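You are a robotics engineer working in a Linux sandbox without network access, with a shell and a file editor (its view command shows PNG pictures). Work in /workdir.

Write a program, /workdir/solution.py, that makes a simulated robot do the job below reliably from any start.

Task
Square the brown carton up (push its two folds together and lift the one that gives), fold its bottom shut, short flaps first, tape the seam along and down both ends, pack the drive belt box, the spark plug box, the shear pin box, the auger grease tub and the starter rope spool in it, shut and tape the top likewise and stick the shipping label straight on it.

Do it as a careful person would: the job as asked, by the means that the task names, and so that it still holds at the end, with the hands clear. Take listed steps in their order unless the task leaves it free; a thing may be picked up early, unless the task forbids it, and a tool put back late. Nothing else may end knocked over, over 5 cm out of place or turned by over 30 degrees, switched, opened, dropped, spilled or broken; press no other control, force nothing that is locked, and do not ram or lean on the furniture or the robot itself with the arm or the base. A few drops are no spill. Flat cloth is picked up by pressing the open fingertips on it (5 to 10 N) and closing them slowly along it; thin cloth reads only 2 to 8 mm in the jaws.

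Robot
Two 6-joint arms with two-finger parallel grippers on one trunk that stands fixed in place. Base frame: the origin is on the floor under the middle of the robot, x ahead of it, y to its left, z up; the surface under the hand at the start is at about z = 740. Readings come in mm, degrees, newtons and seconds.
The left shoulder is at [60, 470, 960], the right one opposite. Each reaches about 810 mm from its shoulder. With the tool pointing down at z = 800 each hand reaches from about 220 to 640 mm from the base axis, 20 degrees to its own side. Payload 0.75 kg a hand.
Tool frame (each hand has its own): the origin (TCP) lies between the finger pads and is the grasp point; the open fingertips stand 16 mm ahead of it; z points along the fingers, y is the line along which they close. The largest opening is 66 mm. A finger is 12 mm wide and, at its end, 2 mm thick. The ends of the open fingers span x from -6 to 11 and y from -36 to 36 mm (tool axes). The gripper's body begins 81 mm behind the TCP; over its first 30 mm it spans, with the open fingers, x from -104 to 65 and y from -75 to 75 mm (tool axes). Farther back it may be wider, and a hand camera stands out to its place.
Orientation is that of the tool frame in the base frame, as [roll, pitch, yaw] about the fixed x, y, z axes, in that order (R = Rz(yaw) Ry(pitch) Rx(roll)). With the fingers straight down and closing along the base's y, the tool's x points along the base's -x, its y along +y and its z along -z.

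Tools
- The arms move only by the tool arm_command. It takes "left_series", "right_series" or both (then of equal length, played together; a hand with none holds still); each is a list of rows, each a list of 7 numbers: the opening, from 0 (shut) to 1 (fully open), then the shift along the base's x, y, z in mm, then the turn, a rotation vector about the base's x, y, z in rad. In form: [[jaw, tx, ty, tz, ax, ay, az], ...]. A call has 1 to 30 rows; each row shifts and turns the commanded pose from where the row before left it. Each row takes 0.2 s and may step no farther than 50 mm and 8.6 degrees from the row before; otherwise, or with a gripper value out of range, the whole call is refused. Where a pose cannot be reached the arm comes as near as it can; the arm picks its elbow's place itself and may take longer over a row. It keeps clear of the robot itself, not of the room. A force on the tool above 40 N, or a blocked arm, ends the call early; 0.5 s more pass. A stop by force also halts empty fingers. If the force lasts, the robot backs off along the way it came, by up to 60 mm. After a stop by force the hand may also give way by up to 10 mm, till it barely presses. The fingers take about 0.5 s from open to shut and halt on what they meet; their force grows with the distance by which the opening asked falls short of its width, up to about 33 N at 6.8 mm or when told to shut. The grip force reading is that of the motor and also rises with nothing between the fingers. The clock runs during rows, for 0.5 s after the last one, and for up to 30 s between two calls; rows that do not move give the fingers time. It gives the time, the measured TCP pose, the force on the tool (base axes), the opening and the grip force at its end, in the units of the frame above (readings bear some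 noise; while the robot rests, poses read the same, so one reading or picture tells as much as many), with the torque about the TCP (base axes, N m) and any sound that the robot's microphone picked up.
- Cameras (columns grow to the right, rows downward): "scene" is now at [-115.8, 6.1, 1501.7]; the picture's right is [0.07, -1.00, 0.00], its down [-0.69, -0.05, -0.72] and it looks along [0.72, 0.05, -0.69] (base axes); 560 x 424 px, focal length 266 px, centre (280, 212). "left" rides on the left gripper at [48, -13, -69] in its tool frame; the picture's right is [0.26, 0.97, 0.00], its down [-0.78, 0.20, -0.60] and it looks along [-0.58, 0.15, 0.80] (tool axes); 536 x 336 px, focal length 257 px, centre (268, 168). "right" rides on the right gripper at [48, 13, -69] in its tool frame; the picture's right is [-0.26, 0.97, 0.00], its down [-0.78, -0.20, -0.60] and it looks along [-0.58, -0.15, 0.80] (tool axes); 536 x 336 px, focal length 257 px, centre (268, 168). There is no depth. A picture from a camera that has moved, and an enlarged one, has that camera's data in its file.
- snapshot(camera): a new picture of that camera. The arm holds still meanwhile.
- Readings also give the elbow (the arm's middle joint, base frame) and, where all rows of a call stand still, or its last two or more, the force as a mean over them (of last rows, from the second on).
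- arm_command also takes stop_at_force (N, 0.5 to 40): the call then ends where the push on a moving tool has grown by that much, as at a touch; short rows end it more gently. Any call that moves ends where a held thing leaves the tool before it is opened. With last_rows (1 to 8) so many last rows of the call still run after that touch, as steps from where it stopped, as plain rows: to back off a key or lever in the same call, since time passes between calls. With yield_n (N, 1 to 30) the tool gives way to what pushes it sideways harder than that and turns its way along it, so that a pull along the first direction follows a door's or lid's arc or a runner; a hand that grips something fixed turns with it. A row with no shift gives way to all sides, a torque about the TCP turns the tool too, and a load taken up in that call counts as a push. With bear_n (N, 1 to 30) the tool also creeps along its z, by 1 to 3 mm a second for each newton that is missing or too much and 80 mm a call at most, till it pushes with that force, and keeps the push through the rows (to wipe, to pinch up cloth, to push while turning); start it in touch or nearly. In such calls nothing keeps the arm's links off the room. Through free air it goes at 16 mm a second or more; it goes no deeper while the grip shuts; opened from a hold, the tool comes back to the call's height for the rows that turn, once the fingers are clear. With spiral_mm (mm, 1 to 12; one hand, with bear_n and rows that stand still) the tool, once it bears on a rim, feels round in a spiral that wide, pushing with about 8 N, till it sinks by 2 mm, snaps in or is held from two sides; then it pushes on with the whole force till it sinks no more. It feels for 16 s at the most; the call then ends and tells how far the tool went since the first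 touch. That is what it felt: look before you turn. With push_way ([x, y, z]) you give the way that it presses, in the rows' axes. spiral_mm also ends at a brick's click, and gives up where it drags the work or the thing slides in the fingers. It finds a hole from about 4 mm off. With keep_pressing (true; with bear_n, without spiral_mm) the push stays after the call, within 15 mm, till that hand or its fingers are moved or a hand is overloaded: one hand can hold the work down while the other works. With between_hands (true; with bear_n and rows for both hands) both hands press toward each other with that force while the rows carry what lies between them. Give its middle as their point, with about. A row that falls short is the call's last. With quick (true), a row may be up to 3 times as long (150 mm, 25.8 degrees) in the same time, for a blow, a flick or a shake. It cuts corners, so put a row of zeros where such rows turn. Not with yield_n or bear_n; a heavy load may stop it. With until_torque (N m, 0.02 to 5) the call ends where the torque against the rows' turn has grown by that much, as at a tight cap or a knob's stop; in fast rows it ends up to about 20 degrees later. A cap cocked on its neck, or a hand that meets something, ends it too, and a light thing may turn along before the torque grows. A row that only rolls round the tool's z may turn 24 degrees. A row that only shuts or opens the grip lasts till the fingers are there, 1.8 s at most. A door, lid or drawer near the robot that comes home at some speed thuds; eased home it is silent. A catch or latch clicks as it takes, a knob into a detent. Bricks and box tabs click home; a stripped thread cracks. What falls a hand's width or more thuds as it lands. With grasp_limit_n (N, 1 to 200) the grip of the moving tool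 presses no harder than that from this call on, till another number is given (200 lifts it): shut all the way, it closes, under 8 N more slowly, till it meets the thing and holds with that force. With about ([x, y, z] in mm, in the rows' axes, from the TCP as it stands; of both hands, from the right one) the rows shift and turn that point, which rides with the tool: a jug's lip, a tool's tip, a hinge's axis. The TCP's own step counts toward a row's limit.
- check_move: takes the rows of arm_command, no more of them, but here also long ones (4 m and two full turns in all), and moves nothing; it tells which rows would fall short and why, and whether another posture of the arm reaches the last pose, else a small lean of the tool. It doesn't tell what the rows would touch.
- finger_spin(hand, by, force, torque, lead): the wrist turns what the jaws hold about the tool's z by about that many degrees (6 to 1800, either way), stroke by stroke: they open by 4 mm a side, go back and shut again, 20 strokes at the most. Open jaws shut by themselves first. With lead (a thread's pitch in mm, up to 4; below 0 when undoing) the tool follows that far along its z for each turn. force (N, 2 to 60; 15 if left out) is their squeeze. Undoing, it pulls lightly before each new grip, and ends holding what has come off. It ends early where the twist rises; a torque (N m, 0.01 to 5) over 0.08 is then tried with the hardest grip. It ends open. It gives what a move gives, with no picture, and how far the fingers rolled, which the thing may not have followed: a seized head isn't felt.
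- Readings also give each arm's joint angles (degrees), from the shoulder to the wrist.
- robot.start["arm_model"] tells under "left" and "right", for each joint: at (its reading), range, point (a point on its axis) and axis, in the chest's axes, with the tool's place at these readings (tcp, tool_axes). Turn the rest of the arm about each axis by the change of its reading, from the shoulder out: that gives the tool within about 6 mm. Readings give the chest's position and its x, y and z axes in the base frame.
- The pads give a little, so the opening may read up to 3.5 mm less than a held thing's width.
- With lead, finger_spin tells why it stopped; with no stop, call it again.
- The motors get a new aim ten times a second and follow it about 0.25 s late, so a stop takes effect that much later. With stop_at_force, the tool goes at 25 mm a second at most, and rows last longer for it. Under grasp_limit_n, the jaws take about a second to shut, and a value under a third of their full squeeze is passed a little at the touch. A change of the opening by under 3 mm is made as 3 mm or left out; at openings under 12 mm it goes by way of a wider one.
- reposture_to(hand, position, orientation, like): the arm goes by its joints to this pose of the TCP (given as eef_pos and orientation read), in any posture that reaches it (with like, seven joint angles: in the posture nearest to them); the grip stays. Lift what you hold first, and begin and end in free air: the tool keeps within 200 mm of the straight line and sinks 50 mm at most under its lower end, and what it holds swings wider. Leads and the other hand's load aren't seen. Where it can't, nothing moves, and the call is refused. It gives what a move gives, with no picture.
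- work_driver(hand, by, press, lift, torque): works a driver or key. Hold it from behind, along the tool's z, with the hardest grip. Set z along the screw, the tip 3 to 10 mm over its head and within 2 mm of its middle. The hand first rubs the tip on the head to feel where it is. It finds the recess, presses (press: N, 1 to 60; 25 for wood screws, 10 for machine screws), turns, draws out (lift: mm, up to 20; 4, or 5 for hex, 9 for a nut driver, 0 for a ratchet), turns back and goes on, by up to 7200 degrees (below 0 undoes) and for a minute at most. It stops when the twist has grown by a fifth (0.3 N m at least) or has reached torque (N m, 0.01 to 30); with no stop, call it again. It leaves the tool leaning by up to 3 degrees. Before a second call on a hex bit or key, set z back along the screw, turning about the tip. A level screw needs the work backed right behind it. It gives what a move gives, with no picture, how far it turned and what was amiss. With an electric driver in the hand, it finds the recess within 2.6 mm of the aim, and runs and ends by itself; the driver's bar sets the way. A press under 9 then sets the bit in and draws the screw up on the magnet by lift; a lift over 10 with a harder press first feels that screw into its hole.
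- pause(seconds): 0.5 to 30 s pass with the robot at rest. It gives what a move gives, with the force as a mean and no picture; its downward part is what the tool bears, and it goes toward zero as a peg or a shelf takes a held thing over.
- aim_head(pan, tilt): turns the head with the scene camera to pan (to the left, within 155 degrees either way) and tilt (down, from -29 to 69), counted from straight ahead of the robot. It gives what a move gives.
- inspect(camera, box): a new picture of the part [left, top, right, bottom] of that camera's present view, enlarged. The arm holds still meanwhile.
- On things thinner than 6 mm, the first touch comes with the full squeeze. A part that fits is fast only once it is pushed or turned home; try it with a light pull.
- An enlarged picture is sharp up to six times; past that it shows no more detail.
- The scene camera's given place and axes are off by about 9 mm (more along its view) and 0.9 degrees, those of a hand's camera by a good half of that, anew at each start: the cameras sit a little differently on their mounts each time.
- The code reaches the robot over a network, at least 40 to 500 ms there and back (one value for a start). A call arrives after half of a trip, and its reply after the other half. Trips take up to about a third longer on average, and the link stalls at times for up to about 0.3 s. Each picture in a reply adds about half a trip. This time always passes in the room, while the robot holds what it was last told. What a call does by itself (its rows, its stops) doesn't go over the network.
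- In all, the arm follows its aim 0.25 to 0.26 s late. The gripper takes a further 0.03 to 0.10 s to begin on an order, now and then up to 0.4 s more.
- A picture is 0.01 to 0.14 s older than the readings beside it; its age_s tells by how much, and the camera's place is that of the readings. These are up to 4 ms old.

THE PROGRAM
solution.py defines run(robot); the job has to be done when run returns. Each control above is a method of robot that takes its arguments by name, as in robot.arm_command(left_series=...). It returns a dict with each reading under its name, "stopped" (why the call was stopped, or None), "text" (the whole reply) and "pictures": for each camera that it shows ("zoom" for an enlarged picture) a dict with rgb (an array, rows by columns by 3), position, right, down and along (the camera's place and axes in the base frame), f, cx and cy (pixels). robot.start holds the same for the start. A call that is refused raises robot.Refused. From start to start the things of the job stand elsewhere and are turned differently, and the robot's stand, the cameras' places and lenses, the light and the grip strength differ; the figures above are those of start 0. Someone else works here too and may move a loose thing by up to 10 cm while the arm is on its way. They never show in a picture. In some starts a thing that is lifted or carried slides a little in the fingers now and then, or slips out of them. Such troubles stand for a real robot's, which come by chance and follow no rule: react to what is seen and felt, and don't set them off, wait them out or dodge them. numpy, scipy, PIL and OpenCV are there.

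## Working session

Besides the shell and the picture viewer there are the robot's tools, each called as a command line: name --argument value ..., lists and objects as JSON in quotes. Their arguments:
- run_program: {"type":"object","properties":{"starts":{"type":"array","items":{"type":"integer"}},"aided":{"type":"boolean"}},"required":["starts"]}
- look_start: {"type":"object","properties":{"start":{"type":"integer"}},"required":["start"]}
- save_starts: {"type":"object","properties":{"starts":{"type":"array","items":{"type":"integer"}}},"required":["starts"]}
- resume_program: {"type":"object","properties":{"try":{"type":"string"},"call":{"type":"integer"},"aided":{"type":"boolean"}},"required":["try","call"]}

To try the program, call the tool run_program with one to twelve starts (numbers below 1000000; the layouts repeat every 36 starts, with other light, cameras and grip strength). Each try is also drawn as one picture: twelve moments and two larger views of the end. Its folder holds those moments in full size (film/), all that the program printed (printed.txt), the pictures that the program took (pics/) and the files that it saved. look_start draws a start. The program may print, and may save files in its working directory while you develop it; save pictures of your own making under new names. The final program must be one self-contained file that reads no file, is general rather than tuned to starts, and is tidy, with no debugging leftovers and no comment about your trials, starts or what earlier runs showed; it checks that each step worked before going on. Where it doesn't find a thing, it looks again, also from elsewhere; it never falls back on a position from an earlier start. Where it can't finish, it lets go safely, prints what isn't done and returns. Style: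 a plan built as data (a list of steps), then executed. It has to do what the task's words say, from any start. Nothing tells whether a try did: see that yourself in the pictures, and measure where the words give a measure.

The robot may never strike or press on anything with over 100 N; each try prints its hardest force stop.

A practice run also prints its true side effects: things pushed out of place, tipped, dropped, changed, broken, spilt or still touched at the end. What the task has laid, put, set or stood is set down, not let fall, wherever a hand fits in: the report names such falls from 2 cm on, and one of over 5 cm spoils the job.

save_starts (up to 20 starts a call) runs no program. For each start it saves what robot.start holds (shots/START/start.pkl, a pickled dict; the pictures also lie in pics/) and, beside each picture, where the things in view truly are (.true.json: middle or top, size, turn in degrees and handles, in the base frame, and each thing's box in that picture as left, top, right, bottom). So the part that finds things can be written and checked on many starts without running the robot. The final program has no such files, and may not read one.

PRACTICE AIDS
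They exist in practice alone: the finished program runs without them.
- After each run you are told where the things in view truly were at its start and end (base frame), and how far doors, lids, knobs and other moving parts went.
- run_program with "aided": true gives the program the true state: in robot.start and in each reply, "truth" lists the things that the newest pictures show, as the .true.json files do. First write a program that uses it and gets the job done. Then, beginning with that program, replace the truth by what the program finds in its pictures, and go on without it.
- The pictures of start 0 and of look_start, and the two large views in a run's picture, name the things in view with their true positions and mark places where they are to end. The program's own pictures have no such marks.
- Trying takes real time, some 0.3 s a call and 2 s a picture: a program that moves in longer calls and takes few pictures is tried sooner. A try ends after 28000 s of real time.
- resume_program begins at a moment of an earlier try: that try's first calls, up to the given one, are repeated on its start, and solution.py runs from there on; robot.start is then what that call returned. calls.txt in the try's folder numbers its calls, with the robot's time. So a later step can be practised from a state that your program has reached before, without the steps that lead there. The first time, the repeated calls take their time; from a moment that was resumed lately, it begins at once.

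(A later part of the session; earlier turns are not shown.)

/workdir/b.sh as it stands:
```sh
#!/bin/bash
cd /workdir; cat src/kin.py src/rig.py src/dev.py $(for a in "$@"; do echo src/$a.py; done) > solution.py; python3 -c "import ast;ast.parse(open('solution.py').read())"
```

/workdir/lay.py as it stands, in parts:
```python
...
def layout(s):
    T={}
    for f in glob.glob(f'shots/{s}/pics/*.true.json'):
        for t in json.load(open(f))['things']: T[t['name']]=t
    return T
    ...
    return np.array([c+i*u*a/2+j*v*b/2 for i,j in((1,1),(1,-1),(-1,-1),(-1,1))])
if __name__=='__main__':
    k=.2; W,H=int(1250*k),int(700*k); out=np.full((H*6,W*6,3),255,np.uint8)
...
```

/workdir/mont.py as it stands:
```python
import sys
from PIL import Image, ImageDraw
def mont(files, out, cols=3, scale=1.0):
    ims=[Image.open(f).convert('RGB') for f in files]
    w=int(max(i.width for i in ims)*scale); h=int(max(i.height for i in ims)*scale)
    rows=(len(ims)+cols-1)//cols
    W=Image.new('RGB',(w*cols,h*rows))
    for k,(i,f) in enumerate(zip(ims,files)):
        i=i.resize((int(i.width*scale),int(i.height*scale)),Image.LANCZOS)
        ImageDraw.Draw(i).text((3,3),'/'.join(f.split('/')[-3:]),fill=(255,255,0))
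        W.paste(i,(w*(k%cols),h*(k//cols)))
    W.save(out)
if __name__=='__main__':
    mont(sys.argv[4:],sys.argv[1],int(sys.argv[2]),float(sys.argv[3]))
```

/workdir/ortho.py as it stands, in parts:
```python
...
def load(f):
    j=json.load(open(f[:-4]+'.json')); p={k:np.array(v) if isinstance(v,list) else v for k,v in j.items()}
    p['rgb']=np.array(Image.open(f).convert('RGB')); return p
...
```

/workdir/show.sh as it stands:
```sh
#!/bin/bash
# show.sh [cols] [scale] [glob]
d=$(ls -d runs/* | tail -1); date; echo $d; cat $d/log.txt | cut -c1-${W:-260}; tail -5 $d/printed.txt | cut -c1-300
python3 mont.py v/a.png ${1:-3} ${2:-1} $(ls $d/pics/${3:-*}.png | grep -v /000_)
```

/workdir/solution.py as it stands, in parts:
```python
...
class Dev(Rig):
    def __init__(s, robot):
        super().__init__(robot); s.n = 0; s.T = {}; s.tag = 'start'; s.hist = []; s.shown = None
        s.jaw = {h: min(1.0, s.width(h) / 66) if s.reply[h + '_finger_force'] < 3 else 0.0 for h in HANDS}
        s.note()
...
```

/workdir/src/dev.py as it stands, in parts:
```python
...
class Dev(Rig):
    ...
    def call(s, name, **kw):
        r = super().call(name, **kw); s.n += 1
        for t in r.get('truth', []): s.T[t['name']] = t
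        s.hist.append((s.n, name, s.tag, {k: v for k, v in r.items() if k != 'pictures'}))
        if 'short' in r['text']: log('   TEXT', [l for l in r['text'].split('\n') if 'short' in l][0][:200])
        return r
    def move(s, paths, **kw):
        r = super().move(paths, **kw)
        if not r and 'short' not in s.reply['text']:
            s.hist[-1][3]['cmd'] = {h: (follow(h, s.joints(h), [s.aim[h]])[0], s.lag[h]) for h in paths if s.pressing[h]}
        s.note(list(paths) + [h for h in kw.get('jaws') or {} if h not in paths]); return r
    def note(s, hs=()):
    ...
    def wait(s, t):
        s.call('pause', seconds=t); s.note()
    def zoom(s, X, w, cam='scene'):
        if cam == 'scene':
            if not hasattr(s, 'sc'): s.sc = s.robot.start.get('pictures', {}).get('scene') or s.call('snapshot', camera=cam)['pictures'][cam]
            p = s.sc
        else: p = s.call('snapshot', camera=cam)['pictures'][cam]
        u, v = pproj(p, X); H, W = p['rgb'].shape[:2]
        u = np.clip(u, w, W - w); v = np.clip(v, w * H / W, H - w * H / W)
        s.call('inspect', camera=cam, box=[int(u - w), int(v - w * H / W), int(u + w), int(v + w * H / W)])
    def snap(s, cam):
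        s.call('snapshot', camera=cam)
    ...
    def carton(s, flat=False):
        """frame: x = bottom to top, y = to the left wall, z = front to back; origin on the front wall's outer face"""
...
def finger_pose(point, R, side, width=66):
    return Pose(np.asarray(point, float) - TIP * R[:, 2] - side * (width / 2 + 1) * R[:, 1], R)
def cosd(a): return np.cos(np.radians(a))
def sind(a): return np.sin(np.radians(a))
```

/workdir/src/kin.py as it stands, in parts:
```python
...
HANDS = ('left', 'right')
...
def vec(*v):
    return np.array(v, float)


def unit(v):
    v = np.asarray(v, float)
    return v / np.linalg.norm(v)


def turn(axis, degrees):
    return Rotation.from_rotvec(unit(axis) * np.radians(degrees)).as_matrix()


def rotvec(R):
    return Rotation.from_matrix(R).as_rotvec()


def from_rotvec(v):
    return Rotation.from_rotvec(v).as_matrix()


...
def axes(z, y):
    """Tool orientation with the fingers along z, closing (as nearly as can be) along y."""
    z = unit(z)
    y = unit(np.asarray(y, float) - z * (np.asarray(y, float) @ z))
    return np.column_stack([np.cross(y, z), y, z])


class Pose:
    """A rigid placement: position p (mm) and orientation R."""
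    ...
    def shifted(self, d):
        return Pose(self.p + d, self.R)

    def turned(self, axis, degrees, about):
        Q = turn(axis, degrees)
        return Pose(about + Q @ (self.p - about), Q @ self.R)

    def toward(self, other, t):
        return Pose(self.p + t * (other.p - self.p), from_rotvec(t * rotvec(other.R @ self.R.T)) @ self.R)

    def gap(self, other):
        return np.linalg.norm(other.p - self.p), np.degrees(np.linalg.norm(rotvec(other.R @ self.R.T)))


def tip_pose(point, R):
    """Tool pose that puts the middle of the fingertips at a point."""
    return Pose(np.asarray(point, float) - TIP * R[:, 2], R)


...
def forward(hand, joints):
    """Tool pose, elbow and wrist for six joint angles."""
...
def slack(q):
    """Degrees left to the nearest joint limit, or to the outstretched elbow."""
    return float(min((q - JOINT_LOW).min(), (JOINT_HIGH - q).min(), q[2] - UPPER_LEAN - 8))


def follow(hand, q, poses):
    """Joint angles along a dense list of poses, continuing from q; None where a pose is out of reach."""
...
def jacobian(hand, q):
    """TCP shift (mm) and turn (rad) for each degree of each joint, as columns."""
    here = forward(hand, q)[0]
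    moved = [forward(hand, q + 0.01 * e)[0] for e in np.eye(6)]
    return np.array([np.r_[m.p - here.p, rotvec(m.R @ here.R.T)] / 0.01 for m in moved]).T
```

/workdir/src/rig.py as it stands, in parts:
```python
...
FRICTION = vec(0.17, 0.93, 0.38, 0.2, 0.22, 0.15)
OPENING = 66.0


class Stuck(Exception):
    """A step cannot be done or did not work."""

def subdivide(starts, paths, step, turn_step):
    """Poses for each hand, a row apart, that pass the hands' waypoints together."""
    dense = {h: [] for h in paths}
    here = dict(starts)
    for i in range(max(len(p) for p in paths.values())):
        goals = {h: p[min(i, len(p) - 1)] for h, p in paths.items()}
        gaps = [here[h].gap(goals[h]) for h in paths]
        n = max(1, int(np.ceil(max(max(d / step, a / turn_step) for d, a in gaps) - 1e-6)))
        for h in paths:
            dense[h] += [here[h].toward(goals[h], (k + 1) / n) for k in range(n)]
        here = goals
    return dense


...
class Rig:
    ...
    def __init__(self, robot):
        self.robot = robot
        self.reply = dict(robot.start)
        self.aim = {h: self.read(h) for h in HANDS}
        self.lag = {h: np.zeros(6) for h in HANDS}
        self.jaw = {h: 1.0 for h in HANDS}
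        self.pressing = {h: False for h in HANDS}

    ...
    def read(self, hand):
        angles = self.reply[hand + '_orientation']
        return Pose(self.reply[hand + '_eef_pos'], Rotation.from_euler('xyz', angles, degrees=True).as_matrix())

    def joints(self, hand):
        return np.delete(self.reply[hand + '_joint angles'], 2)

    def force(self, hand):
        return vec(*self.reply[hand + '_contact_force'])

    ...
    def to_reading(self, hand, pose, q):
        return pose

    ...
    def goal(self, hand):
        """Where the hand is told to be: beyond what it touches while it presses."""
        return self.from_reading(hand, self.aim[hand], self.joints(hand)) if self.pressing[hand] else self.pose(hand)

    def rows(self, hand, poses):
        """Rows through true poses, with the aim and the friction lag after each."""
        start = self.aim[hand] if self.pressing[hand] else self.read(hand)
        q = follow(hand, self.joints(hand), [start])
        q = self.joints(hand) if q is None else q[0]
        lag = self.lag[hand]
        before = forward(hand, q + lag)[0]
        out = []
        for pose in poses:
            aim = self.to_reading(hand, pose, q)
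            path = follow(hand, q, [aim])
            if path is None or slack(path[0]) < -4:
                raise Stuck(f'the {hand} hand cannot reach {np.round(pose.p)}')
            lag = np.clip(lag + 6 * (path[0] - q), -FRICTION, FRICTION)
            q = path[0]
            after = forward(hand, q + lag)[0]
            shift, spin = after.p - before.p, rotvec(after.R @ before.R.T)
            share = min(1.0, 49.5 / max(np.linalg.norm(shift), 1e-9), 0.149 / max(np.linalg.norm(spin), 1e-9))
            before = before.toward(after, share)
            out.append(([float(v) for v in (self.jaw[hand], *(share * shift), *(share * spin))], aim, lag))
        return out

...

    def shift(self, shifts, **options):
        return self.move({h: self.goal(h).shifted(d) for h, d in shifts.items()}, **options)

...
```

run_program --starts '[11]' --aided true

```text
start 11: the program crashed; ended at 25 s after 17 calls; force stops 0; side effects: none; picture: runs/024_start11/film.png
truly, at the start (base frame, mm): brown carton middle [453.0, 62.0, 742.0], turned -85.0 degrees; drive belt box middle [654.0, 187.0, 753.0], turned -36.0 degrees; brown carton inside top [409.0, 59.0, 818.0], turned -85.0 degrees; spark plug box middle [360.0, 354.0, 752.0], turned -71.0 degrees; shear pin box middle [666.0, 321.0, 754.0], turned 45.0 degrees; auger grease tub middle [438.0, 287.0, 758.0], turned 108.0 degrees; starter rope spool middle [523.0, 357.0, 755.0], turned -30.0 degrees; shipping label middle [703.0, -266.0, 815.0], turned -95.0 degrees; brown carton back bottom flap middle [376.0, -94.0, 751.0], turned to 0.0 degrees (shut 90.0, open 0.0); brown carton back wall middle [465.0, -87.0, 751.0], turned to 178.0 degrees (shut 90.0, open 0.0); brown carton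 front bottom flap middle [365.0, 55.0, 742.0], turned to 0.0 degrees (shut 90.0, open 0.0); brown carton left bottom flap middle [366.0, 91.0, 748.0], turned to 0.0 degrees (shut 90.0, open 0.0); brown carton left wall middle [450.0, 97.0, 748.0], turned to 2.0 degrees (shut 90.0, open 0.0); brown carton back top flap middle [554.0, -80.0, 751.0], turned to 0.0 degrees (shut 90.0, open 0.0); brown carton left top flap middle [535.0, 104.0, 748.0], turned to 0.0 degrees (shut 90.0, open 0.0); brown carton front top flap middle [542.0, 69.0, 742.0], turned to 0.0 degrees (shut 90.0, open 0.0)
truly, at the end (base frame, mm): brown carton middle [450.0, 63.0, 742.0], turned -76.0 degrees; drive belt box middle [654.0, 187.0, 753.0], turned -36.0 degrees; brown carton inside top [407.0, 52.0, 818.0], turned -76.0 degrees; spark plug box middle [360.0, 354.0, 752.0], turned -71.0 degrees; shear pin box middle [666.0, 321.0, 754.0], turned 45.0 degrees; auger grease tub middle [438.0, 287.0, 758.0], turned 108.0 degrees; starter rope spool middle [523.0, 357.0, 755.0], turned -30.0 degrees; shipping label middle [703.0, -266.0, 815.0], turned -95.0 degrees; brown carton back bottom flap middle [401.0, -104.0, 760.0], turned to -13.7 degrees (shut 90.0, open 0.0); brown carton right bottom flap middle [412.0, -137.0, 744.0], turned to -0.0 degrees (shut 90.0, open 0.0); brown carton back wall middle [486.0, -83.0, 751.0], turned to 178.0 degrees (shut 90.0, open 0.0); brown carton left wall middle [442.0, 97.0, 748.0], turned to 2.0 degrees (shut 90.0, open 0.0); brown carton back top flap middle [573.0, -62.0, 752.0], turned to -1.1 degrees (shut 90.0, open 0.0); brown carton front bottom flap middle [364.0, 41.0, 742.0], turned to 0.1 degrees (shut 90.0, open 0.0); brown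 carton left bottom flap middle [359.0, 76.0, 748.0], turned to 0.0 degrees (shut 90.0, open 0.0); brown carton left top flap middle [524.0, 117.0, 749.0], turned to -1.1 degrees (shut 90.0, open 0.0)
truly, parts that move: brown carton back bottom flap turns from 90 (shut) to 0 (open) degrees: 0 at the start, -33.8 to 0 on the way, -13.7 at the end; brown carton back wall turns from 90 (shut) to 0 (open) degrees: 178 at the start, 178 to 178 on the way, 178 at the end; brown carton front bottom flap turns from 90 (shut) to 0 (open) degrees: 0 at the start, 0 to 0.1 on the way, 0.1 at the end; brown carton left bottom flap turns from 90 (shut) to 0 (open) degrees: 0 at the start, 0 to 0 on the way, 0 at the end; brown carton left wall turns from 90 (shut) to 0 (open) degrees: 2 at the start, 2 to 2 on the way, 2 at the end; brown carton back top flap turns from 90 (shut) to 0 (open) degrees: 0 at the start, -1.8 to 0 on the way, -1.1 at the end; brown carton left top flap turns from 90 (shut) to 0 (open) degrees: 0 at the start, -1.8 to 0 on the way, -1.1 at the end; brown carton front top flap turns from 90 (shut) to 0 (open) degrees: 0 at the start, 0 to 2.3 on the way, 1.6 at the end
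Traceback (most recent call last):
  File "solution.py", line 417, in run
    b.move({'left': [tip_pose(P(0, 10, 100), RL), tip_pose(P(-110, 40, 100), R2), tip_pose(P(-100, -70, 60), R2), tip_pose(P(-90, -70, 25), R2)]})
    ~~~~~~^^^^^^^^^^^^^^^^^^^^^^^^^^^^^^^^^^^^^^^^^^^^^^^^^^^^^^^^^^^^^^^^^^^^^^^^^^^^^^^^^^^^^^^^^^^^^^^^^^^^^^^^^^^^^^^^^^^^^^^^^^^^^^^^^^^^^^^^
  File "solution.py", line 337, in move
    r = super().move(paths, **kw)
  File "solution.py", line 259, in move
    plans = {h: self.rows(h, dense[h] + dense[h][-1:] * rest) for h in paths}
                ~~~~~~~~~^^^^^^^^^^^^^^^^^^^^^^^^^^^^^^^^^^^^
  File "solution.py", line 242, in rows
    raise Stuck(f'the {hand} hand cannot reach {np.round(pose.p)}')
<run_path>.Stuck: the left hand cannot reach [351. -16. 814.]
```

```bash
cd /workdir && ./show.sh 2 1
```

```text
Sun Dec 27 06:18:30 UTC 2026
runs/024_start11
#0 t0 start ||  car 453 62 742 y-85 t0
#1 t1 start
   posture {'left': ([44, 52, 62, 28, 45, -148], 18), 'right': ([53, 25, 108, -20, 38, 153], 22)}
#2 t8 above |l 455 -11 793 e -4 4 -11 F -6 5 1 w0 |r 357 -150 817 e -3 -4 2 F 4 4 -2 w66
#3 t8 above |l 458 -13 795 e -2 2 -9 F 7 -7 -3 w0 |r 361 -146 815 e 0 0 0 F 2 4 -1 w66
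#4 t10 down |l 465 -22 761 e 5 -7 28 F -8 10 15 w0 |r 358 -148 766 e -2 -2 0 F -1 -3 7 w66 ||  car 458 56 742 y-85 t0
#5 t12 in |r 374 -144 766 e -6 0 0 F -11 -4 9 w66 ||  car 459 56 742 y-85 t0
#6 t13 arc |r 379 -146 773 e -4 -2 -8 F -3 -2 -6 w66 || BBF=-5 car 459 55 742 y-85 t0
#7 t14 arc |r 381 -147 783 e -6 -3 -10 F -4 -1 -7 w66 || BBF=-11 car 460 54 742 y-84 t1
#8 t15 arc |r 385 -147 793 e -8 -4 -12 F -4 -2 -9 w66 || BBF=-15 car 460 54 743 y-84 t2
#9 t16 arc |r 391 -147 804 e -9 -5 -13 F -5 -3 -8 w66 || BBF=-22 FTF=2 car 461 55 744 y-83 t2
#10 t18 arc |r 424 -146 814 e -7 -6 -9 F -11 -10 0 w66 || BBF=-34 car 466 63 743 y-77 t1
#12 t19 pinch |r 417 -144 811 e -3 -3 -9 F 3 3 -4 w44 || BBF=-33 car 465 64 742 y-75 t0 gun 453 -409 769 y7 t0
#13 t21 pinch |r 410 -143 814 e 0 -1 -3 F 5 4 -2 w21 || BBF=-14 car 462 61 742 y-75 t0 gun 453 -409 769 y7 t0
#14 t22 pinch |r 399 -144 812 e 0 -1 -3 F 4 5 -2 w0
#15 t23 pinch |r 399 -144 812 e -1 -1 -3 F 4 4 -2 w0
#17 t25 left up |l 460 -15 776 e 1 0 1 F 7 -6 -3 w0 || BBF=-14 car 450 63 742 y-76 t0 gun 453 -409 769 y7 t0
    plans = {h: self.rows(h, dense[h] + dense[h][-1:] * rest) for h in paths}
                ~~~~~~~~~^^^^^^^^^^^^^^^^^^^^^^^^^^^^^^^^^^^^
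  File "solution.py", line 242, in rows
    raise Stuck(f'the {hand} hand cannot reach {np.round(pose.p)}')
<run_path>.Stuck: the left hand cannot reach [351. -16. 814.]
```

View /workdir/v/a.png

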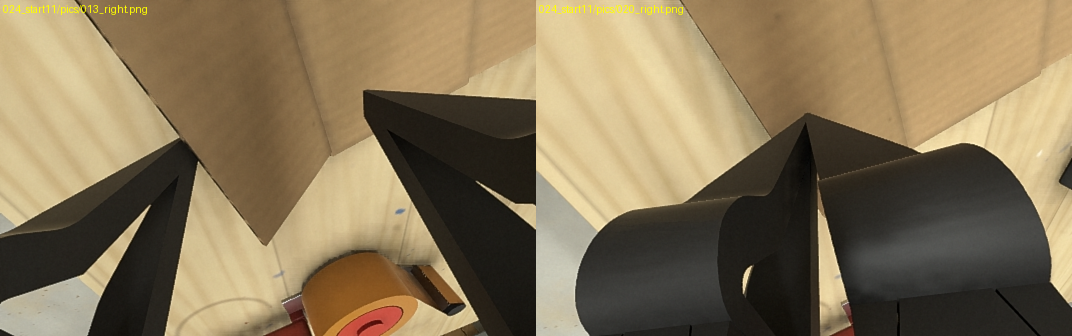

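```bash
cd /workdir && cat > st.py <<'E'
import pickle,glob,sys
exec(open('src/kin.py').read())
np.set_printoptions(precision=2,suppress=True,linewidth=200)
D=[]
for f in sorted(glob.glob('runs/0*/hist.pkl')):
    if int(f[5:8])<24: continue
    for n,name,tag,r in pickle.load(open(f,'rb')):
        for h,(qc,lag) in r.get('cmd',{}).items():
            q=np.delete(r[h+'_joint angles'],2); J=jacobian(h,q)
            w=np.r_[np.array(r[h+'_contact_force'])/1000,r[h+'_moment']]
            tau=J.T@w*180/np.pi
            D.append((qc+lag-q,-tau))
            if len(sys.argv)>1: print(n,h[0],qc+lag-q,-tau)
d=np.array([a for a,b in D]);t=np.array([b for a,b in D])
k=(d*t).sum(0)/(d*d).sum(0); print('Nm/deg',k,'res',(t-k*d).std(0),len(D))
E
python3 st.py 1 | tail -22
```

```text
4 l [ 0.16  3.68 -0.87 -0.68  0.01  0.36] [-0.01  6.94  1.34 -0.31 -1.27  0.04]
4 r [ 0.1   1.17 -0.11 -0.37 -0.53  0.62] [ 0.57  2.13  0.14  0.1  -0.68  0.03]
5 r [-0.7   1.36 -1.11 -0.27  0.11  0.22] [-2.26  2.06 -2.14 -0.77 -1.31  0.11]
6 r [-0.31 -1.68 -0.82  0.16  0.46 -0.07] [-0.54 -3.24 -2.62 -0.35 -0.51  0.02]
7 r [-0.45 -1.84 -0.89 -0.01  0.37  0.06] [-0.9  -3.51 -2.9  -0.43 -0.57  0.05]
8 r [-0.49 -2.   -1.06 -0.11  0.24  0.11] [-0.9  -4.81 -3.95 -0.54 -0.79  0.07]
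9 r [-0.51 -1.93 -1.29 -0.17  0.2   0.17] [-0.65 -4.31 -4.19 -0.5  -1.13  0.08]
10 r [-0.17  0.37 -1.14 -0.31 -0.61  1.  ] [-0.09 -2.25 -5.72 -0.36 -2.9   0.21]
12 r [ 0.07 -1.94  0.33 -0.28 -0.74  0.64] [-0.17 -1.32  0.41 -0.01  0.54  0.01]
13 r [ 0.21 -1.35  0.46 -0.28 -0.39  0.43] [ 0.12 -0.27  1.63  0.15  0.97  0.01]
14 r [ 0.37 -1.19  0.41 -0.72 -0.09  1.09] [-0.15 -0.14  1.8   0.09  1.05 -0.02]
Nm/deg [1.93 1.66 2.94 0.32 0.14 0.08] res [0.42 1.47 1.47 0.33 1.1  0.06] 11
```

```bash
cd /workdir && cat fr.py | head -40; grep -n "hist" src/xbody.py
```

```text
import sys,glob,pickle; sys.path.insert(0,'src')
from kin import *
np.set_printoptions(precision=2,suppress=True,linewidth=200,floatmode='fixed')
for d in sorted(glob.glob('runs/011*')):
  H=pickle.load(open(d+'/hist.pkl','rb'))
  for h in HANDS:
    qm=np.array([np.delete(x['r'][h+'_joint angles'],2) for x in H])
    # increments as the robot would see them: row deltas applied near the measured pose
    dc=[]
    for i in range(1,len(H)):
        a,b=Pose(*H[i-1]['cmd'][h]),Pose(*H[i]['cmd'][h]); m=forward(h,qm[i-1])[0]
        dc.append(follow(h,qm[i],[Pose(m.p+b.p-a.p,b.R@a.R.T@m.R)])[0]-qm[i-1])
    dc=np.array(dc); dm=np.diff(qm,axis=0); small=np.abs(dc).max(1)<12
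    best=[]
    for j in range(6):
        o=[]
        for dl in np.arange(0,2,.05):
            s=0; r=[]
            for i in range(len(dc)):
                s2=np.clip(s+dc[i,j],-dl,dl); r.append(dm[i,j]-(dc[i,j]-(s2-s))); s=s2
            r=np.array(r); o.append((r[small][1:].std(),dl,r[~small][1:].std()))
        best.append((*min(o),o[0][0]))
    print(d,h); print(np.array(best).T)
18:        s.T = {}; s.hist = []
29:        s.hist.append(dict(n=s.n, tag=tag, cmd={h: (s.cmd[h].p, s.cmd[h].R) for h in HANDS}, jaw=dict(s.jaw), r={k: v for k, v in s.last.items() if k != 'pictures'}))
30:        pickle.dump(s.hist, open('hist.pkl', 'wb'))
```

```bash
cd /workdir && cat > st.py <<'E'
import pickle,glob,sys
exec(open('src/kin.py').read())
np.set_printoptions(precision=2,suppress=True,linewidth=200)
D=[]
for f in sorted(glob.glob('runs/0*/hist.pkl')):
    H=pickle.load(open(f,'rb'))
    if not H or not isinstance(H[0],dict): continue
    for h in HANDS:
        prev=None
        for x in H:
            r=x['r']
            q=np.delete(r[h+'_joint angles'],2); J=jacobian(h,q)
            m=Pose(r[h+'_eef_pos'],Rotation.from_euler('xyz',r[h+'_orientation'],degrees=True).as_matrix()); c=Pose(*x['cmd'][h]); m0=forward(h,q)[0]
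            qc=follow(h,q,[Pose(m0.p+c.p-m.p,c.R@m.R.T@m0.R)])
            if qc is None or r.get('stopped') or 'short' in r['text'] or abs(q[4])<20 or 'gun' in x['tag']: prev=None; continue
            w=np.r_[np.array(r[h+'_contact_force'])/1000,r[h+'_moment']]
            tau=-J.T@w*180/np.pi
            cur=(qc[0]-q,tau,q)
            if prev is not None and 0.2<np.abs(cur[2]-prev[2]).max()<6: D.append((cur[0]-prev[0],cur[1]-prev[1]))
            prev=cur
d=np.array([a for a,b in D]);t=np.array([b for a,b in D]); print(len(D))
for j in range(6):
    w=np.ones(len(d))
    for it in range(10):
        c=(w*d[:,j]*t[:,j]).sum()/(w*t[:,j]**2).sum(); r=d[:,j]-c*t[:,j]; w=1/(1+(r/.15)**2)
    print(j,'deg/Nm',round(c,3),'Nm/rad',round(57.3/c),'mad',np.median(abs(r)).round(3),'sd d',d[:,j].std().round(2),'corr',np.corrcoef(d[:,j],t[:,j])[0,1].round(2))
E
python3 st.py
```

```text
303
0 deg/Nm 0.3 Nm/rad 191 mad 0.131 sd d 0.42 corr 0.81
1 deg/Nm 0.17 Nm/rad 338 mad 0.18 sd d 0.77 corr 0.48
2 deg/Nm 0.213 Nm/rad 270 mad 0.149 sd d 0.42 corr 0.75
3 deg/Nm 0.499 Nm/rad 115 mad 0.19 sd d 0.45 corr 0.41
4 deg/Nm 0.157 Nm/rad 365 mad 0.171 sd d 0.35 corr 0.28
5 deg/Nm 2.942 Nm/rad 19 mad 0.213 sd d 0.53 corr 0.48
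```

```bash
cd /workdir && cat > st2.py <<'E'
import pickle,glob,sys
exec(open('src/kin.py').read())
np.set_printoptions(precision=2,suppress=True,linewidth=200,floatmode='fixed',sign=' ')
import matplotlib
E
python3 st2.py; cat > st2.py <<'E'
import pickle,glob,sys,cv2
exec(open('src/kin.py').read())
np.set_printoptions(precision=2,suppress=True,linewidth=200,floatmode='fixed',sign=' ')
H=pickle.load(open(sys.argv[1]+'/hist.pkl','rb')); h=sys.argv[2]
for x in H[int(sys.argv[3]):int(sys.argv[4])]:
    r=x['r']
    q=np.delete(r[h+'_joint angles'],2); J=jacobian(h,q)
    m=Pose(r[h+'_eef_pos'],Rotation.from_euler('xyz',r[h+'_orientation'],degrees=True).as_matrix()); c=Pose(*x['cmd'][h]); m0=forward(h,q)[0]
    qc=follow(h,q,[Pose(m0.p+c.p-m.p,c.R@m.R.T@m0.R)])
    w=np.r_[np.array(r[h+'_contact_force'])/1000,r[h+'_moment']]
    print(x['n'],x['tag'][:5].ljust(5),qc[0]-q,-J.T@w*180/np.pi,r['stopped'] and 'S')
E
python3 st2.py runs/007_start21 right 1 24; python3 st2.py runs/011_start3 right 3 16
```

```text
1 look  [ 0.24 -0.22  1.30 -0.05 -1.72  0.46] [-0.07  0.24  1.64 -0.01  0.85  0.01] None
2 look  [ 0.41  2.77  0.51 -4.66 -0.45  5.26] [ 0.32  0.73  0.96  0.15 -0.28 -0.04] None
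4 zoom  [ 0.41  2.77  0.51 -4.66 -0.45  5.26] [ 0.32  0.73  0.96  0.15 -0.28 -0.04] None
6 zoom  [ 0.41  2.77  0.51 -4.66 -0.45  5.26] [ 0.32  0.73  0.96  0.15 -0.28 -0.04] None
7 look  [-0.37  0.76 -0.67 -0.13 -0.94 -0.10] [-0.21 -0.69 -0.74 -0.11 -0.02 -0.01] None
8 above [ 0.07  1.73 -0.38 -0.49 -1.83  0.59] [ 0.21 -0.69 -1.94  0.16 -1.07  0.03] None
9 down  [ 0.28  2.10 -0.25 -0.80 -1.34  0.99] [ 0.17  0.60  0.51  0.10  0.06  0.03] None
10 in    [ 0.70  1.73 -1.17 -0.89 -0.57  1.37] [ 0.54 -0.26 -1.76  0.23 -0.91  0.02] None
11 in    [ 1.36  1.77 -1.34 -0.32 -1.01  1.10] [ 2.66 -0.26 -3.59  0.87 -2.05 -0.06] None
12 in    [ 2.05  1.99 -1.75  0.11 -1.09  1.07] [ 4.35  0.38 -4.50  1.46 -2.84 -0.07] None
13 in    [ 2.76  2.05 -1.90  0.62 -1.57  1.01] [ 6.95  0.48 -6.53  2.31 -4.19 -0.14] None
14 in    [ 0.00  0.00  0.00  0.00  0.00  0.00] [ 0.29  0.60  0.79  0.16  0.20  0.01] S
15 zoom  [ 0.00  0.00  0.00  0.00  0.00  0.00] [ 0.29  0.60  0.79  0.16  0.20  0.01] None
16 lift  [ 0.04 -1.35 -0.14 -0.08  0.60  0.20] [-0.12 -0.44  1.01  0.01  0.87  0.01] None
17 lower [ 0.07  0.72  0.01 -0.19 -0.17  0.30] [ 0.12  0.29 -0.64  0.02 -0.58 -0.02] None
18 out   [-0.19 -1.32  0.42 -0.49 -0.17  0.10] [ 0.29 -0.49  1.27  0.13  0.86  0.01] None
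19 above [-0.42 -0.68  0.25 -0.33  0.38 -0.59] [ 0.46  0.11  1.52 -0.33  0.79  0.01] None
20 down  [ 0.03  0.84 -0.72 -1.15 -0.15  0.64] [-0.32  0.41 -0.20  0.02 -0.42 -0.01] None
21 in    [ 0.12  0.66 -0.77 -1.05 -0.02  0.57] [-0.19  0.25 -1.54  0.41 -0.70  0.01] None
22 in    [ 0.93  0.72 -0.85 -0.81  0.10  0.63] [ 1.81  0.03 -2.22  0.77  0.00 -0.00] None
23 in    [ 1.71  0.90 -1.12 -0.42  0.25  0.38] [ 4.05  1.21 -3.10  1.18  0.17 -0.06] None
24 in    [ 2.57  1.04 -1.22 -0.17  0.54  0.46] [ 6.51  1.53 -4.30  1.76  0.68 -0.02] None
25 in    [-0.00 -0.00  0.00  0.00 -0.00  0.00] [ 0.90  1.61  0.52 -0.24 -0.12 -0.18] S
3 rand  [ 0.46  1.14  1.71 -1.39 -2.16  1.42] [-0.17  0.49  0.58 -0.03  0.15  0.05] None
4 rand  [ 0.76  0.53  1.86 -1.51 -2.27  1.19] [-0.31  0.39  0.95 -0.08  0.47  0.03] None
5 rand  [ 0.22 -1.36  1.26 -0.75 -2.59  0.30] [-0.28 -0.48 -0.48 -0.22  0.37  0.01] None
6 rand  [ 0.98 -1.20  2.19 -1.42 -3.03  0.89] [-0.03 -0.01  1.21  0.21  0.50 -0.00] None
7 rand  [ 0.65 -1.21  2.05 -0.88 -2.52  0.66] [-0.04 -0.00  1.29  0.22  0.89  0.02] None
8 rand  [ 0.23  0.23  1.84 -1.95 -3.13  2.33] [ 0.20 -0.09 -1.32 -0.43 -0.88 -0.00] None
9 rand  [ 0.28  0.66  2.24 -1.85 -2.86  2.31] [-0.40  0.57  0.67  0.03 -0.09  0.02] None
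10 rand  [ 0.47 -1.06  2.33 -1.43 -2.20  1.75] [-0.43 -0.20  1.17  0.24  1.02  0.04] None
11 rand  [ 0.51  1.36  1.68 -2.24 -1.69  3.11] [-0.11  0.61  0.64  0.30 -0.16  0.03] None
12 rand  [ 0.59 -1.07  1.25 -2.03 -1.69  2.90] [ 0.02 -0.77 -0.51 -0.22  0.02  0.01] None
13 rand  [ 0.14 -0.50  1.25 -1.97 -1.16  2.95] [-0.35 -0.69 -0.63 -0.35  0.22  0.07] None
14 rand  [ 0.06 -1.52  1.90 -2.46 -1.70  2.95] [ 0.04 -1.08 -0.74 -0.39  0.02  0.00] None
15 rand  [ 0.34  0.45  1.57 -2.29 -0.67  2.97] [ 0.64  0.12 -1.22 -0.40 -0.86  0.01] NoneTraceback (most recent call last):
  File "/workdir/st2.py", line 4, in <module>
    import matplotlib
ModuleNotFoundError: No module named 'matplotlib'
```

```bash
cd /workdir && python3 - <<'E'
s=open('src/rig.py').read()
a=s.index("    def rows(self"); b=s.index("    def shift(self")
s=s[:a]+'''    def rows(self, hand, poses, push):
        """Rows through true poses that build up a push on the way; with each, the state that it leaves."""
        start = self.aim[hand] if self.pressing[hand] else self.read(hand)
        q = follow(hand, self.joints(hand), [start])
        q = self.joints(hand) if q is None else q[0]
        lag, strain = self.lag[hand], self.strain[hand]
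        before = forward(hand, q + strain + lag)[0]
        out = []
        for i, pose in enumerate(poses):
            aim = self.to_reading(hand, pose, q)
            path = follow(hand, q, [aim])
            if path is None or slack(path[0]) < -4:
                raise Stuck(f'the {hand} hand cannot reach {np.round(pose.p)}')
            was = q + strain
            q = path[0]
            strain = strain + (give(hand, q, push) - strain) / max(1, min(3, len(poses)) - i)
            lag = np.clip(lag + 6 * (q + strain - was), -FRICTION, FRICTION)
            after = forward(hand, q + strain + lag)[0]
            shift, spin = after.p - before.p, rotvec(after.R @ before.R.T)
            share = min(1.0, 49.5 / max(np.linalg.norm(shift), 1e-9), 0.149 / max(np.linalg.norm(spin), 1e-9))
            before = before.toward(after, share)
            out.append(([float(v) for v in (self.jaw[hand], *(share * shift), *(share * spin))], aim, lag, strain))
        return out

    def move(self, paths, step=30.0, turn_step=6.5, push=None, jaws=None, rest=0, **options):
        """Moves the hands along straight lines through waypoints; push gives the force (N) of each hand that is in touch."""
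        paths = {h: p if isinstance(p, list) else [p] for h, p in paths.items()}
        push = push or {}
        for h, width in (jaws or {}).items():
            self.jaw[h] = float(np.clip(width / OPENING, 0, 1))
        for h in (*push, *(jaws or {})):
            paths.setdefault(h, [self.goal(h)])
        dense = subdivide({h: self.goal(h) for h in paths}, paths, step, turn_step)
        plans = {h: self.rows(h, dense[h] + dense[h][-1:] * rest, push.get(h, np.zeros(3))) for h in paths}
        count = len(next(iter(plans.values())))
        for i in range(0, count, 30):
            self.call('arm_command', **{h + '_series': [r[0] for r in plans[h][i:i + 30]] for h in paths}, **options)
            for h in paths:
                _, self.aim[h], self.lag[h], self.strain[h] = plans[h][min(i + 30, count) - 1]
                self.pressing[h] = h in push
            if self.reply['stopped']:
                for h in paths:
                    self.pressing[h], self.lag[h], self.strain[h] = False, np.zeros(6), np.zeros(6)
                break
        return self.reply['stopped']

'''+s[b:]
s=s.replace("""        self.jaw = {h: 1.0""","""        self.strain = {h: np.zeros(6) for h in HANDS}
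        self.jaw = {h: 1.0""")
s=s.replace("""OPENING = 66.0
""","""COMPLIANCE = vec(0.33, 0.42, 0.24, 0.6, 0.35, 2.0)
OPENING = 66.0
""")
s=s.replace("""def subdivide(""",'''def give(hand, q, force):
    """Degrees by which each joint has to be told to go beyond its place for the tool to push with a force."""
    return COMPLIANCE * np.degrees(force @ jacobian(hand, q)[:3]) / 1000 if np.any(force) else np.zeros(6)


def subdivide(''',1)
open('src/rig.py','w').write(s)
s=open('src/dev.py').read()
s=s.replace("""        if not r and 'short' not in s.reply['text']:
            s.hist[-1][3]['cmd'] = {h: (follow(h, s.joints(h), [s.aim[h]])[0], s.lag[h]) for h in paths if s.pressing[h]}
""","").replace("[h for h in kw.get('jaws') or {} if h not in paths]","[h for h in HANDS if h not in paths and (h in (kw.get('jaws') or {}) or h in (kw.get('push') or {}))]")
open('src/dev.py','w').write(s)
E
cat > src/e7.py <<'E'
def square(b):
    C = b.carton(); n, u = C.R[:, 0], C.R[:, 1]
    P = lambda f, s, z: C @ vec(f, s, z)
    RL = axes(-u * 0.7 - n * 0.15 - Z, -u); S = -155; E = 65
    along = lambda a: n * cosd(a) - Z * sind(a); up = lambda a: n * sind(a) + Z * cosd(a)
    RR = axes(along(E) + 0.4 * u, up(E))
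    b.tag = 'above'
    b.start(jaws={'left': 0, 'right': 50}, either_way=False, left=[tip_pose(P(5, -95, 50), RL)], right=[finger_pose(P(-137, S, 50), RR, -1, 50)])
    b.tag = 'down'
    b.move({'left': tip_pose(P(5, -95, 12), RL), 'right': finger_pose(P(-137, S, 2), RR, -1, 50)}, step=12)
    b.move({'left': tip_pose(P(5, -95, 12), RL), 'right': finger_pose(P(-137, S, 2), RR, -1, 50)}, push={'left': -22 * Z, 'right': -3 * Z}, rest=2)
    b.tag = 'in'
    H = P(-50, S, 10)
    edge = lambda a, d, w=50: finger_pose(H - 76 * along(a) + d * along(E) - 2 * up(E), RR, -1, w)
    b.move({'right': edge(0, 9)}, step=5, push={'right': 7 * n})
    b.tag = 'arc'
    for a in (10, 20, 30, 40, 50, 65):
        b.move({'right': edge(a, 9)}, step=7, push={'right': 5 * along(a) + 5 * up(a)})
    b.move({'right': edge(E, 24)}, step=6, push={'right': 5 * along(a) + 5 * up(a)})
    b.snap('right')
    b.tag = 'pinch'
    for w in (33, 16, 0):
        b.move({'right': edge(E, 24, max(w, 3))}, jaws={'right': w}, step=6, push={'right': 3 * up(a)})
    b.move({}, rest=2, push={'right': 0 * Z})
    b.snap('right')
    b.tag = 'left up'
    b.move({'left': tip_pose(P(5, -95, 16), RL)}, rest=2)
    R2 = axes(along(58), -n)
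    b.move({'left': tip_pose(P(10, 20, 110), RL)})
    b.tag = 'flap up'
    G = b.goal('right').turned(u, 88 - E, H)
    b.move({'right': G}, push={'right': 0 * Z})
    b.tag = 'left in'
    b.start(left=[tip_pose(P(-110, 40, 110), R2), tip_pose(P(-97, -70, 0), R2)])
    R2 = b.pose('left').R if False else min((R2, R2 @ turn(Z, 180)), key=lambda R: b.pose('left').gap(Pose(Z, R))[1])
    b.move({'left': [tip_pose(P(-105, -65, 50), R2), tip_pose(P(-97, -68, 15), R2)]})
    b.tag = 'press'
    b.move({'left': tip_pose(P(-95, -68, 3), R2)}, step=8)
    b.move({'left': tip_pose(P(-95, -68, 3), R2)}, push={'left': -22 * Z}, rest=2)
    b.zoom(P(-50, -100, 40), 90)
    b.tag = 'open'
    for a in (10, 20, 30, 45, 60, 75, 90):
        b.move({'right': G.shifted(150 * (u * (1 - cosd(a)) + Z * sind(a)))}, step=10, push={'right': 5 * (u * sind(a) + Z * cosd(a))})
    b.zoom(P(-50, -50, 80), 110)
    return C, G
def run(robot):
    b = Dev(robot); b.wait(0.5)
    square(b)
E
./b.sh e7
```

```text
(no output)
```

run_program --starts '[11]' --aided true

```text
start 11: the program crashed; ended at 1 s after 1 calls; force stops 0; side effects: none; picture: runs/025_start11/film.png
truly, at the start (base frame, mm): brown carton middle [453.0, 62.0, 742.0], turned -85.0 degrees; drive belt box middle [654.0, 187.0, 753.0], turned -36.0 degrees; brown carton inside top [409.0, 59.0, 818.0], turned -85.0 degrees; spark plug box middle [360.0, 354.0, 752.0], turned -71.0 degrees; shear pin box middle [666.0, 321.0, 754.0], turned 45.0 degrees; auger grease tub middle [438.0, 287.0, 758.0], turned 108.0 degrees; starter rope spool middle [523.0, 357.0, 755.0], turned -30.0 degrees; shipping label middle [703.0, -266.0, 815.0], turned -95.0 degrees; brown carton back bottom flap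 middle [376.0, -94.0, 751.0], turned to 0.0 degrees (shut 90.0, open 0.0); brown carton back wall middle [465.0, -87.0, 751.0], turned to 178.0 degrees (shut 90.0, open 0.0); brown carton front bottom flap middle [365.0, 55.0, 742.0], turned to 0.0 degrees (shut 90.0, open 0.0); brown carton left bottom flap middle [366.0, 91.0, 748.0], turned to 0.0 degrees (shut 90.0, open 0.0); brown carton left wall middle [450.0, 97.0, 748.0], turned to 2.0 degrees (shut 90.0, open 0.0); brown carton back top flap middle [554.0, -80.0, 751.0], turned to 0.0 degrees (shut 90.0, open 0.0); brown carton left top flap middle [535.0, 104.0, 748.0], turned to 0.0 degrees (shut 90.0, open 0.0); brown carton front top flap middle [542.0, 69.0, 742.0], turned to 0.0 degrees (shut 90.0, open 0.0)
truly, at the end (base frame, mm): brown carton middle [453.0, 62.0, 742.0], turned -85.0 degrees; drive belt box middle [654.0, 187.0, 753.0], turned -36.0 degrees; brown carton inside top [409.0, 59.0, 818.0], turned -85.0 degrees; spark plug box middle [360.0, 354.0, 752.0], turned -71.0 degrees; shear pin box middle [666.0, 321.0, 754.0], turned 45.0 degrees; auger grease tub middle [438.0, 287.0, 758.0], turned 108.0 degrees; starter rope spool middle [523.0, 357.0, 755.0], turned -30.0 degrees; shipping label middle [703.0, -266.0, 815.0], turned -95.0 degrees; brown carton back bottom flap middle [376.0, -94.0, 751.0], turned to 0.0 degrees (shut 90.0, open 0.0); brown carton back wall middle [465.0, -87.0, 751.0], turned to 178.0 degrees (shut 90.0, open 0.0); brown carton front bottom flap middle [365.0, 55.0, 742.0], turned to 0.0 degrees (shut 90.0, open 0.0); brown carton left bottom flap middle [366.0, 91.0, 748.0], turned to 0.0 degrees (shut 90.0, open 0.0); brown carton left wall middle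 [450.0, 97.0, 748.0], turned to 2.0 degrees (shut 90.0, open 0.0); brown carton back top flap middle [554.0, -80.0, 751.0], turned to 0.0 degrees (shut 90.0, open 0.0); brown carton left top flap middle [535.0, 104.0, 748.0], turned to 0.0 degrees (shut 90.0, open 0.0); brown carton front top flap middle [542.0, 69.0, 742.0], turned to 0.0 degrees (shut 90.0, open 0.0)
truly, parts that move: brown carton back bottom flap turns from 90 (shut) to 0 (open) degrees: 0 at the start, 0 to 0 on the way, 0 at the end; brown carton back wall turns from 90 (shut) to 0 (open) degrees: 178 at the start, 178 to 178 on the way, 178 at the end; brown carton front bottom flap turns from 90 (shut) to 0 (open) degrees: 0 at the start, 0 to 0 on the way, 0 at the end; brown carton left bottom flap turns from 90 (shut) to 0 (open) degrees: 0 at the start, 0 to 0 on the way, 0 at the end; brown carton left wall turns from 90 (shut) to 0 (open) degrees: 2 at the start, 2 to 2 on the way, 2 at the end; brown carton back top flap turns from 90 (shut) to 0 (open) degrees: 0 at the start, 0 to 0 on the way, 0 at the end; brown carton left top flap turns from 90 (shut) to 0 (open) degrees: 0 at the start, 0 to 0 on the way, 0 at the end; brown carton front top flap turns from 90 (shut) to 0 (open) degrees: 0 at the start, 0 to 0 on the way, 0 at the end
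Traceback (most recent call last):
  File "solution.py", line 448, in run
    square(b)
    ~~~~~~^^^
  File "solution.py", line 408, in square
    b.start(jaws={'left': 0, 'right': 50}, either_way=False, left=[tip_pose(P(5, -95, 50), RL)], right=[finger_pose(P(-137, S, 50), RR, -1, 50)])
    ~~~~~~~^^^^^^^^^^^^^^^^^^^^^^^^^^^^^^^^^^^^^^^^^^^^^^^^^^^^^^^^^^^^^^^^^^^^^^^^^^^^^^^^^^^^^^^^^^^^^^^^^^^^^^^^^^^^^^^^^^^^^^^^^^^^^^^^^^^^^^
  File "solution.py", line 380, in start
    plan = {h: s.posture_for(h, p, either_way) for h, p in paths.items()}
               ~~~~~~~~~~~~~^^^^^^^^^^^^^^^^^^
  File "solution.py", line 304, in posture_for
    raise Stuck(f'the {hand} hand has no posture for {np.round(poses[0].p)}')
<run_path>.Stuck: the right hand has no posture for [ 347. -108.  815.]
```

```bash
cd /workdir && ./show.sh 2 1
```

```text
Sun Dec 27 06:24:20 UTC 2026
runs/025_start11
#0 t0 start ||  car 453 62 742 y-85 t0
#1 t1 start
    plan = {h: s.posture_for(h, p, either_way) for h, p in paths.items()}
               ~~~~~~~~~~~~~^^^^^^^^^^^^^^^^^^
  File "solution.py", line 304, in posture_for
    raise Stuck(f'the {hand} hand has no posture for {np.round(poses[0].p)}')
<run_path>.Stuck: the right hand has no posture for [ 347. -108.  815.]Traceback (most recent call last):
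  File "/workdir/mont.py", line 14, in <module>
    mont(sys.argv[4:],sys.argv[1],int(sys.argv[2]),float(sys.argv[3]))
    ~~~~^^^^^^^^^^^^^^^^^^^^^^^^^^^^^^^^^^^^^^^^^^^^^^^^^^^^^^^^^^^^^^
  File "/workdir/mont.py", line 5, in mont
    w=int(max(i.width for i in ims)*scale); h=int(max(i.height for i in ims)*scale)
          ~~~^^^^^^^^^^^^^^^^^^^^^^
ValueError: max() iterable argument is empty
```

View /workdir/v/a.png

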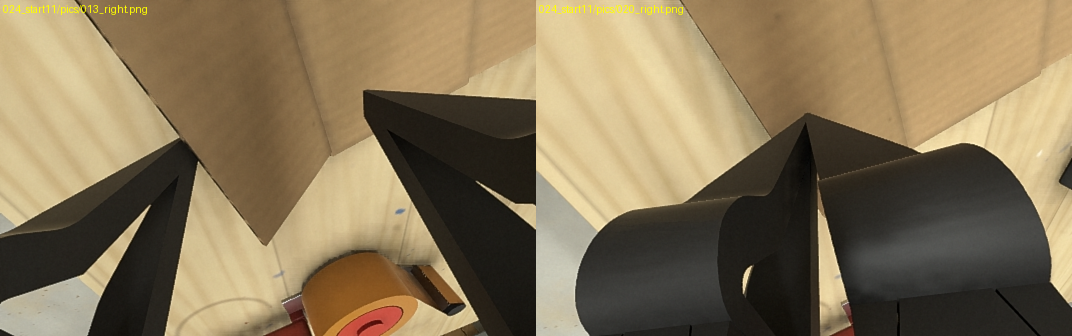

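```bash
cd /workdir && cat > mock.py <<'E'
"""kinematic dry run: python3 mock.py START ; prints slack / clearances for each tag"""
import sys,pickle,os,runpy,traceback
import numpy as np
from scipy.spatial import cKDTree
from scipy.spatial.transform import Rotation
from lay import layout
exec(open('/workdir/src/kin.py').read())
def box(x,y,z,d=10):
    g=[np.linspace(a,b,max(2,int((b-a)/d)+1)) for a,b in (x,y,z)]
    return np.stack(np.meshgrid(*g),-1).reshape(-1,3)
def cyl(r,z0,z1): return np.array([[r*np.cos(a),r*np.sin(a),z] for a in np.arange(0,6.28,.4) for z in np.arange(z0,z1,12)])
BODY=np.r_[box((-28,28),(-75,75),(-111,-81)),box((-104,-28),(-22,22),(-111,-83)),box((36,65),(-22,22),(-105,-62)),cyl(36,-235,-111)]
def cloud(h,q,w):
    P,e,wr=forward(h,q)
    f=[[sx*(6+.42*min(d,60)),sy*(w/2+t*(2+.445*min(d,70))),16-d] for d in range(15,97,10) for sx in(-1,1) for sy in(-1,1) for t in (0,1)]
    a=unit(wr-e); R=axes(a,Z+.01)
    return np.r_[P@np.array(f),P@BODY,Pose(e,R)@cyl(28,0,290)]
class Robot:
    class Refused(Exception): pass
    def __init__(s,k):
        s.start=pickle.load(open(f'/workdir/shots/{k}/start.pkl','rb')); s.T=list(layout(k).values()); s.start['truth']=s.T
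        s.q={h:np.delete(s.start[h+'_joint angles'],2) for h in HANDS}; s.w={h:66 for h in HANDS}; s.t=0; s.stat={}; s.dev=None
        s.start.update(s.reply(),pictures=s.start['pictures'])
    def reply(s,**k):
        r=dict(clock=s.t,text='',stopped=None,truth=s.T,pictures={})
        for h in HANDS:
            P=forward(h,s.q[h])[0]
            r.update({h+'_eef_pos':list(P.p),h+'_orientation':list(Rotation.from_matrix(P.R).as_euler('xyz',degrees=True)),h+'_joint angles':list(np.insert(s.q[h],2,0)),h+'_contact_force':[0,0,0],h+'_moment':[0,0,0],h+'_width':s.w[h],h+'_finger_force':0})
        r.update(k); return r
    def check(s,hs):
        f=sys._getframe()
        while f and not hasattr(f.f_locals.get('s',None),'tag'): f=f.f_back
        tag=f.f_locals['s'].tag if f else '?'
        C={h:cloud(h,s.q[h],s.w[h]) for h in HANDS}; st=s.stat.setdefault(tag,{})
        def low(k,v): st[k]=min(st.get(k,1e9),v)
        low('mutual',cKDTree(C['left']).query(C['right'])[0].min())
        for h in hs:
            c=C[h]; low(h[0]+'.slack',slack(s.q[h])); low(h[0]+'.q4',abs(s.q[h][4])); low(h[0]+'.table',c[32:,2].min()-740+30*0)
            low(h[0]+'.stand',np.hypot(np.maximum(c[:,0]-193,0),np.maximum(c[:,2]-833,0)).min())
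    def arm_command(s,**k):
        hs=[h for h in HANDS if h+'_series' in k]; n=len(k[hs[0]+'_series']); assert 0<n<=30
        for i in range(n):
            for h in hs:
                r=k[h+'_series'][i]; P=forward(h,s.q[h])[0]; assert np.linalg.norm(r[1:4])<=50 and np.linalg.norm(r[4:])<=.1501
                q=follow(h,s.q[h],[Pose(P.p+r[1:4],from_rotvec(r[4:])@P.R)]); s.w[h]=66*r[0]
                if q is not None: s.q[h]=q[0]
            s.check(hs); s.t+=.2
        s.t+=.8; return s.reply()
    def reposture_to(s,hand,position,orientation,like):
        s.q[hand]=follow(hand,np.delete(like,2),[Pose(position,Rotation.from_euler('xyz',orientation,degrees=True).as_matrix())])[0]; s.t+=3; return s.reply()
    def pause(s,seconds): s.t+=seconds; return s.reply()
    def snapshot(s,camera): return s.reply(pictures={camera:s.start['pictures'][camera]})
    def inspect(s,camera,box): return s.reply(pictures={'zoom':s.start['pictures'][camera]})
    def aim_head(s,**k): return s.reply()
if __name__=='__main__':
    r=Robot(int(sys.argv[1])); os.makedirs('/tmp/mock',exist_ok=True); os.chdir('/tmp/mock'); open('log.txt','w').close()
    g=runpy.run_path('/workdir/solution.py'); g['run'].__globals__['COMPLIANCE'][:]=0; g['run'].__globals__['FRICTION'][:]=0; g['run'].__globals__['MOCK']=True
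    try: g['run'](r)
    except Exception: print(''.join(traceback.format_exc().splitlines(True)[-12:]))
    lim={'mutual':40,'slack':15,'q4':22,'table':15,'stand':25}
    for t,st in r.stat.items():
        bad={k:round(v) for k,v in st.items() if v<lim[k.split('.')[-1]]}
        if bad: print(t,bad)
    print('time',round(r.t),'tags',len(r.stat))
E
sed -i 's/S = -155/S = -175/; s/RR = axes(along(E) + 0.4 \* u, up(E))/RR = axes(along(E), up(E))/' src/e7.py; ./b.sh e7; python3 mock.py 11; grep posture /tmp/mock/log.txt
```

```text
    ~~~~~~^^^
  File "/workdir/solution.py", line 443, in square
    b.move({'right': G.shifted(150 * (u * (1 - cosd(a)) + Z * sind(a)))}, step=10, push={'right': 5 * (u * sind(a) + Z * cosd(a))})
    ~~~~~~^^^^^^^^^^^^^^^^^^^^^^^^^^^^^^^^^^^^^^^^^^^^^^^^^^^^^^^^^^^^^^^^^^^^^^^^^^^^^^^^^^^^^^^^^^^^^^^^^^^^^^^^^^^^^^^^^^^^^^^^^
  File "/workdir/solution.py", line 347, in move
    r = super().move(paths, **kw)
  File "/workdir/solution.py", line 270, in move
    plans = {h: self.rows(h, dense[h] + dense[h][-1:] * rest, push.get(h, np.zeros(3))) for h in paths}
                ~~~~~~~~~^^^^^^^^^^^^^^^^^^^^^^^^^^^^^^^^^^^^^^^^^^^^^^^^^^^^^^^^^^^^^^
  File "/workdir/solution.py", line 249, in rows
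    raise Stuck(f'the {hand} hand cannot reach {np.round(pose.p)}')
<run_path>.Stuck: the right hand cannot reach [406.  -6. 963.]

above {'l.slack': 12}
down {'l.slack': 8}
left up {'l.slack': 9}
flap up {'r.slack': -3}
left in {'mutual': 10}
press {'mutual': 18}
open {'mutual': 23, 'r.slack': -4}
time 51 tags 10
   posture {'left': ([42, 58, 53, 37, 54, -149], 12), 'right': ([59, 25, 109, 144, -36, -8], 28)}
   posture {'left': ([67, 24, 102, -41, 51, 7], 16)}
```

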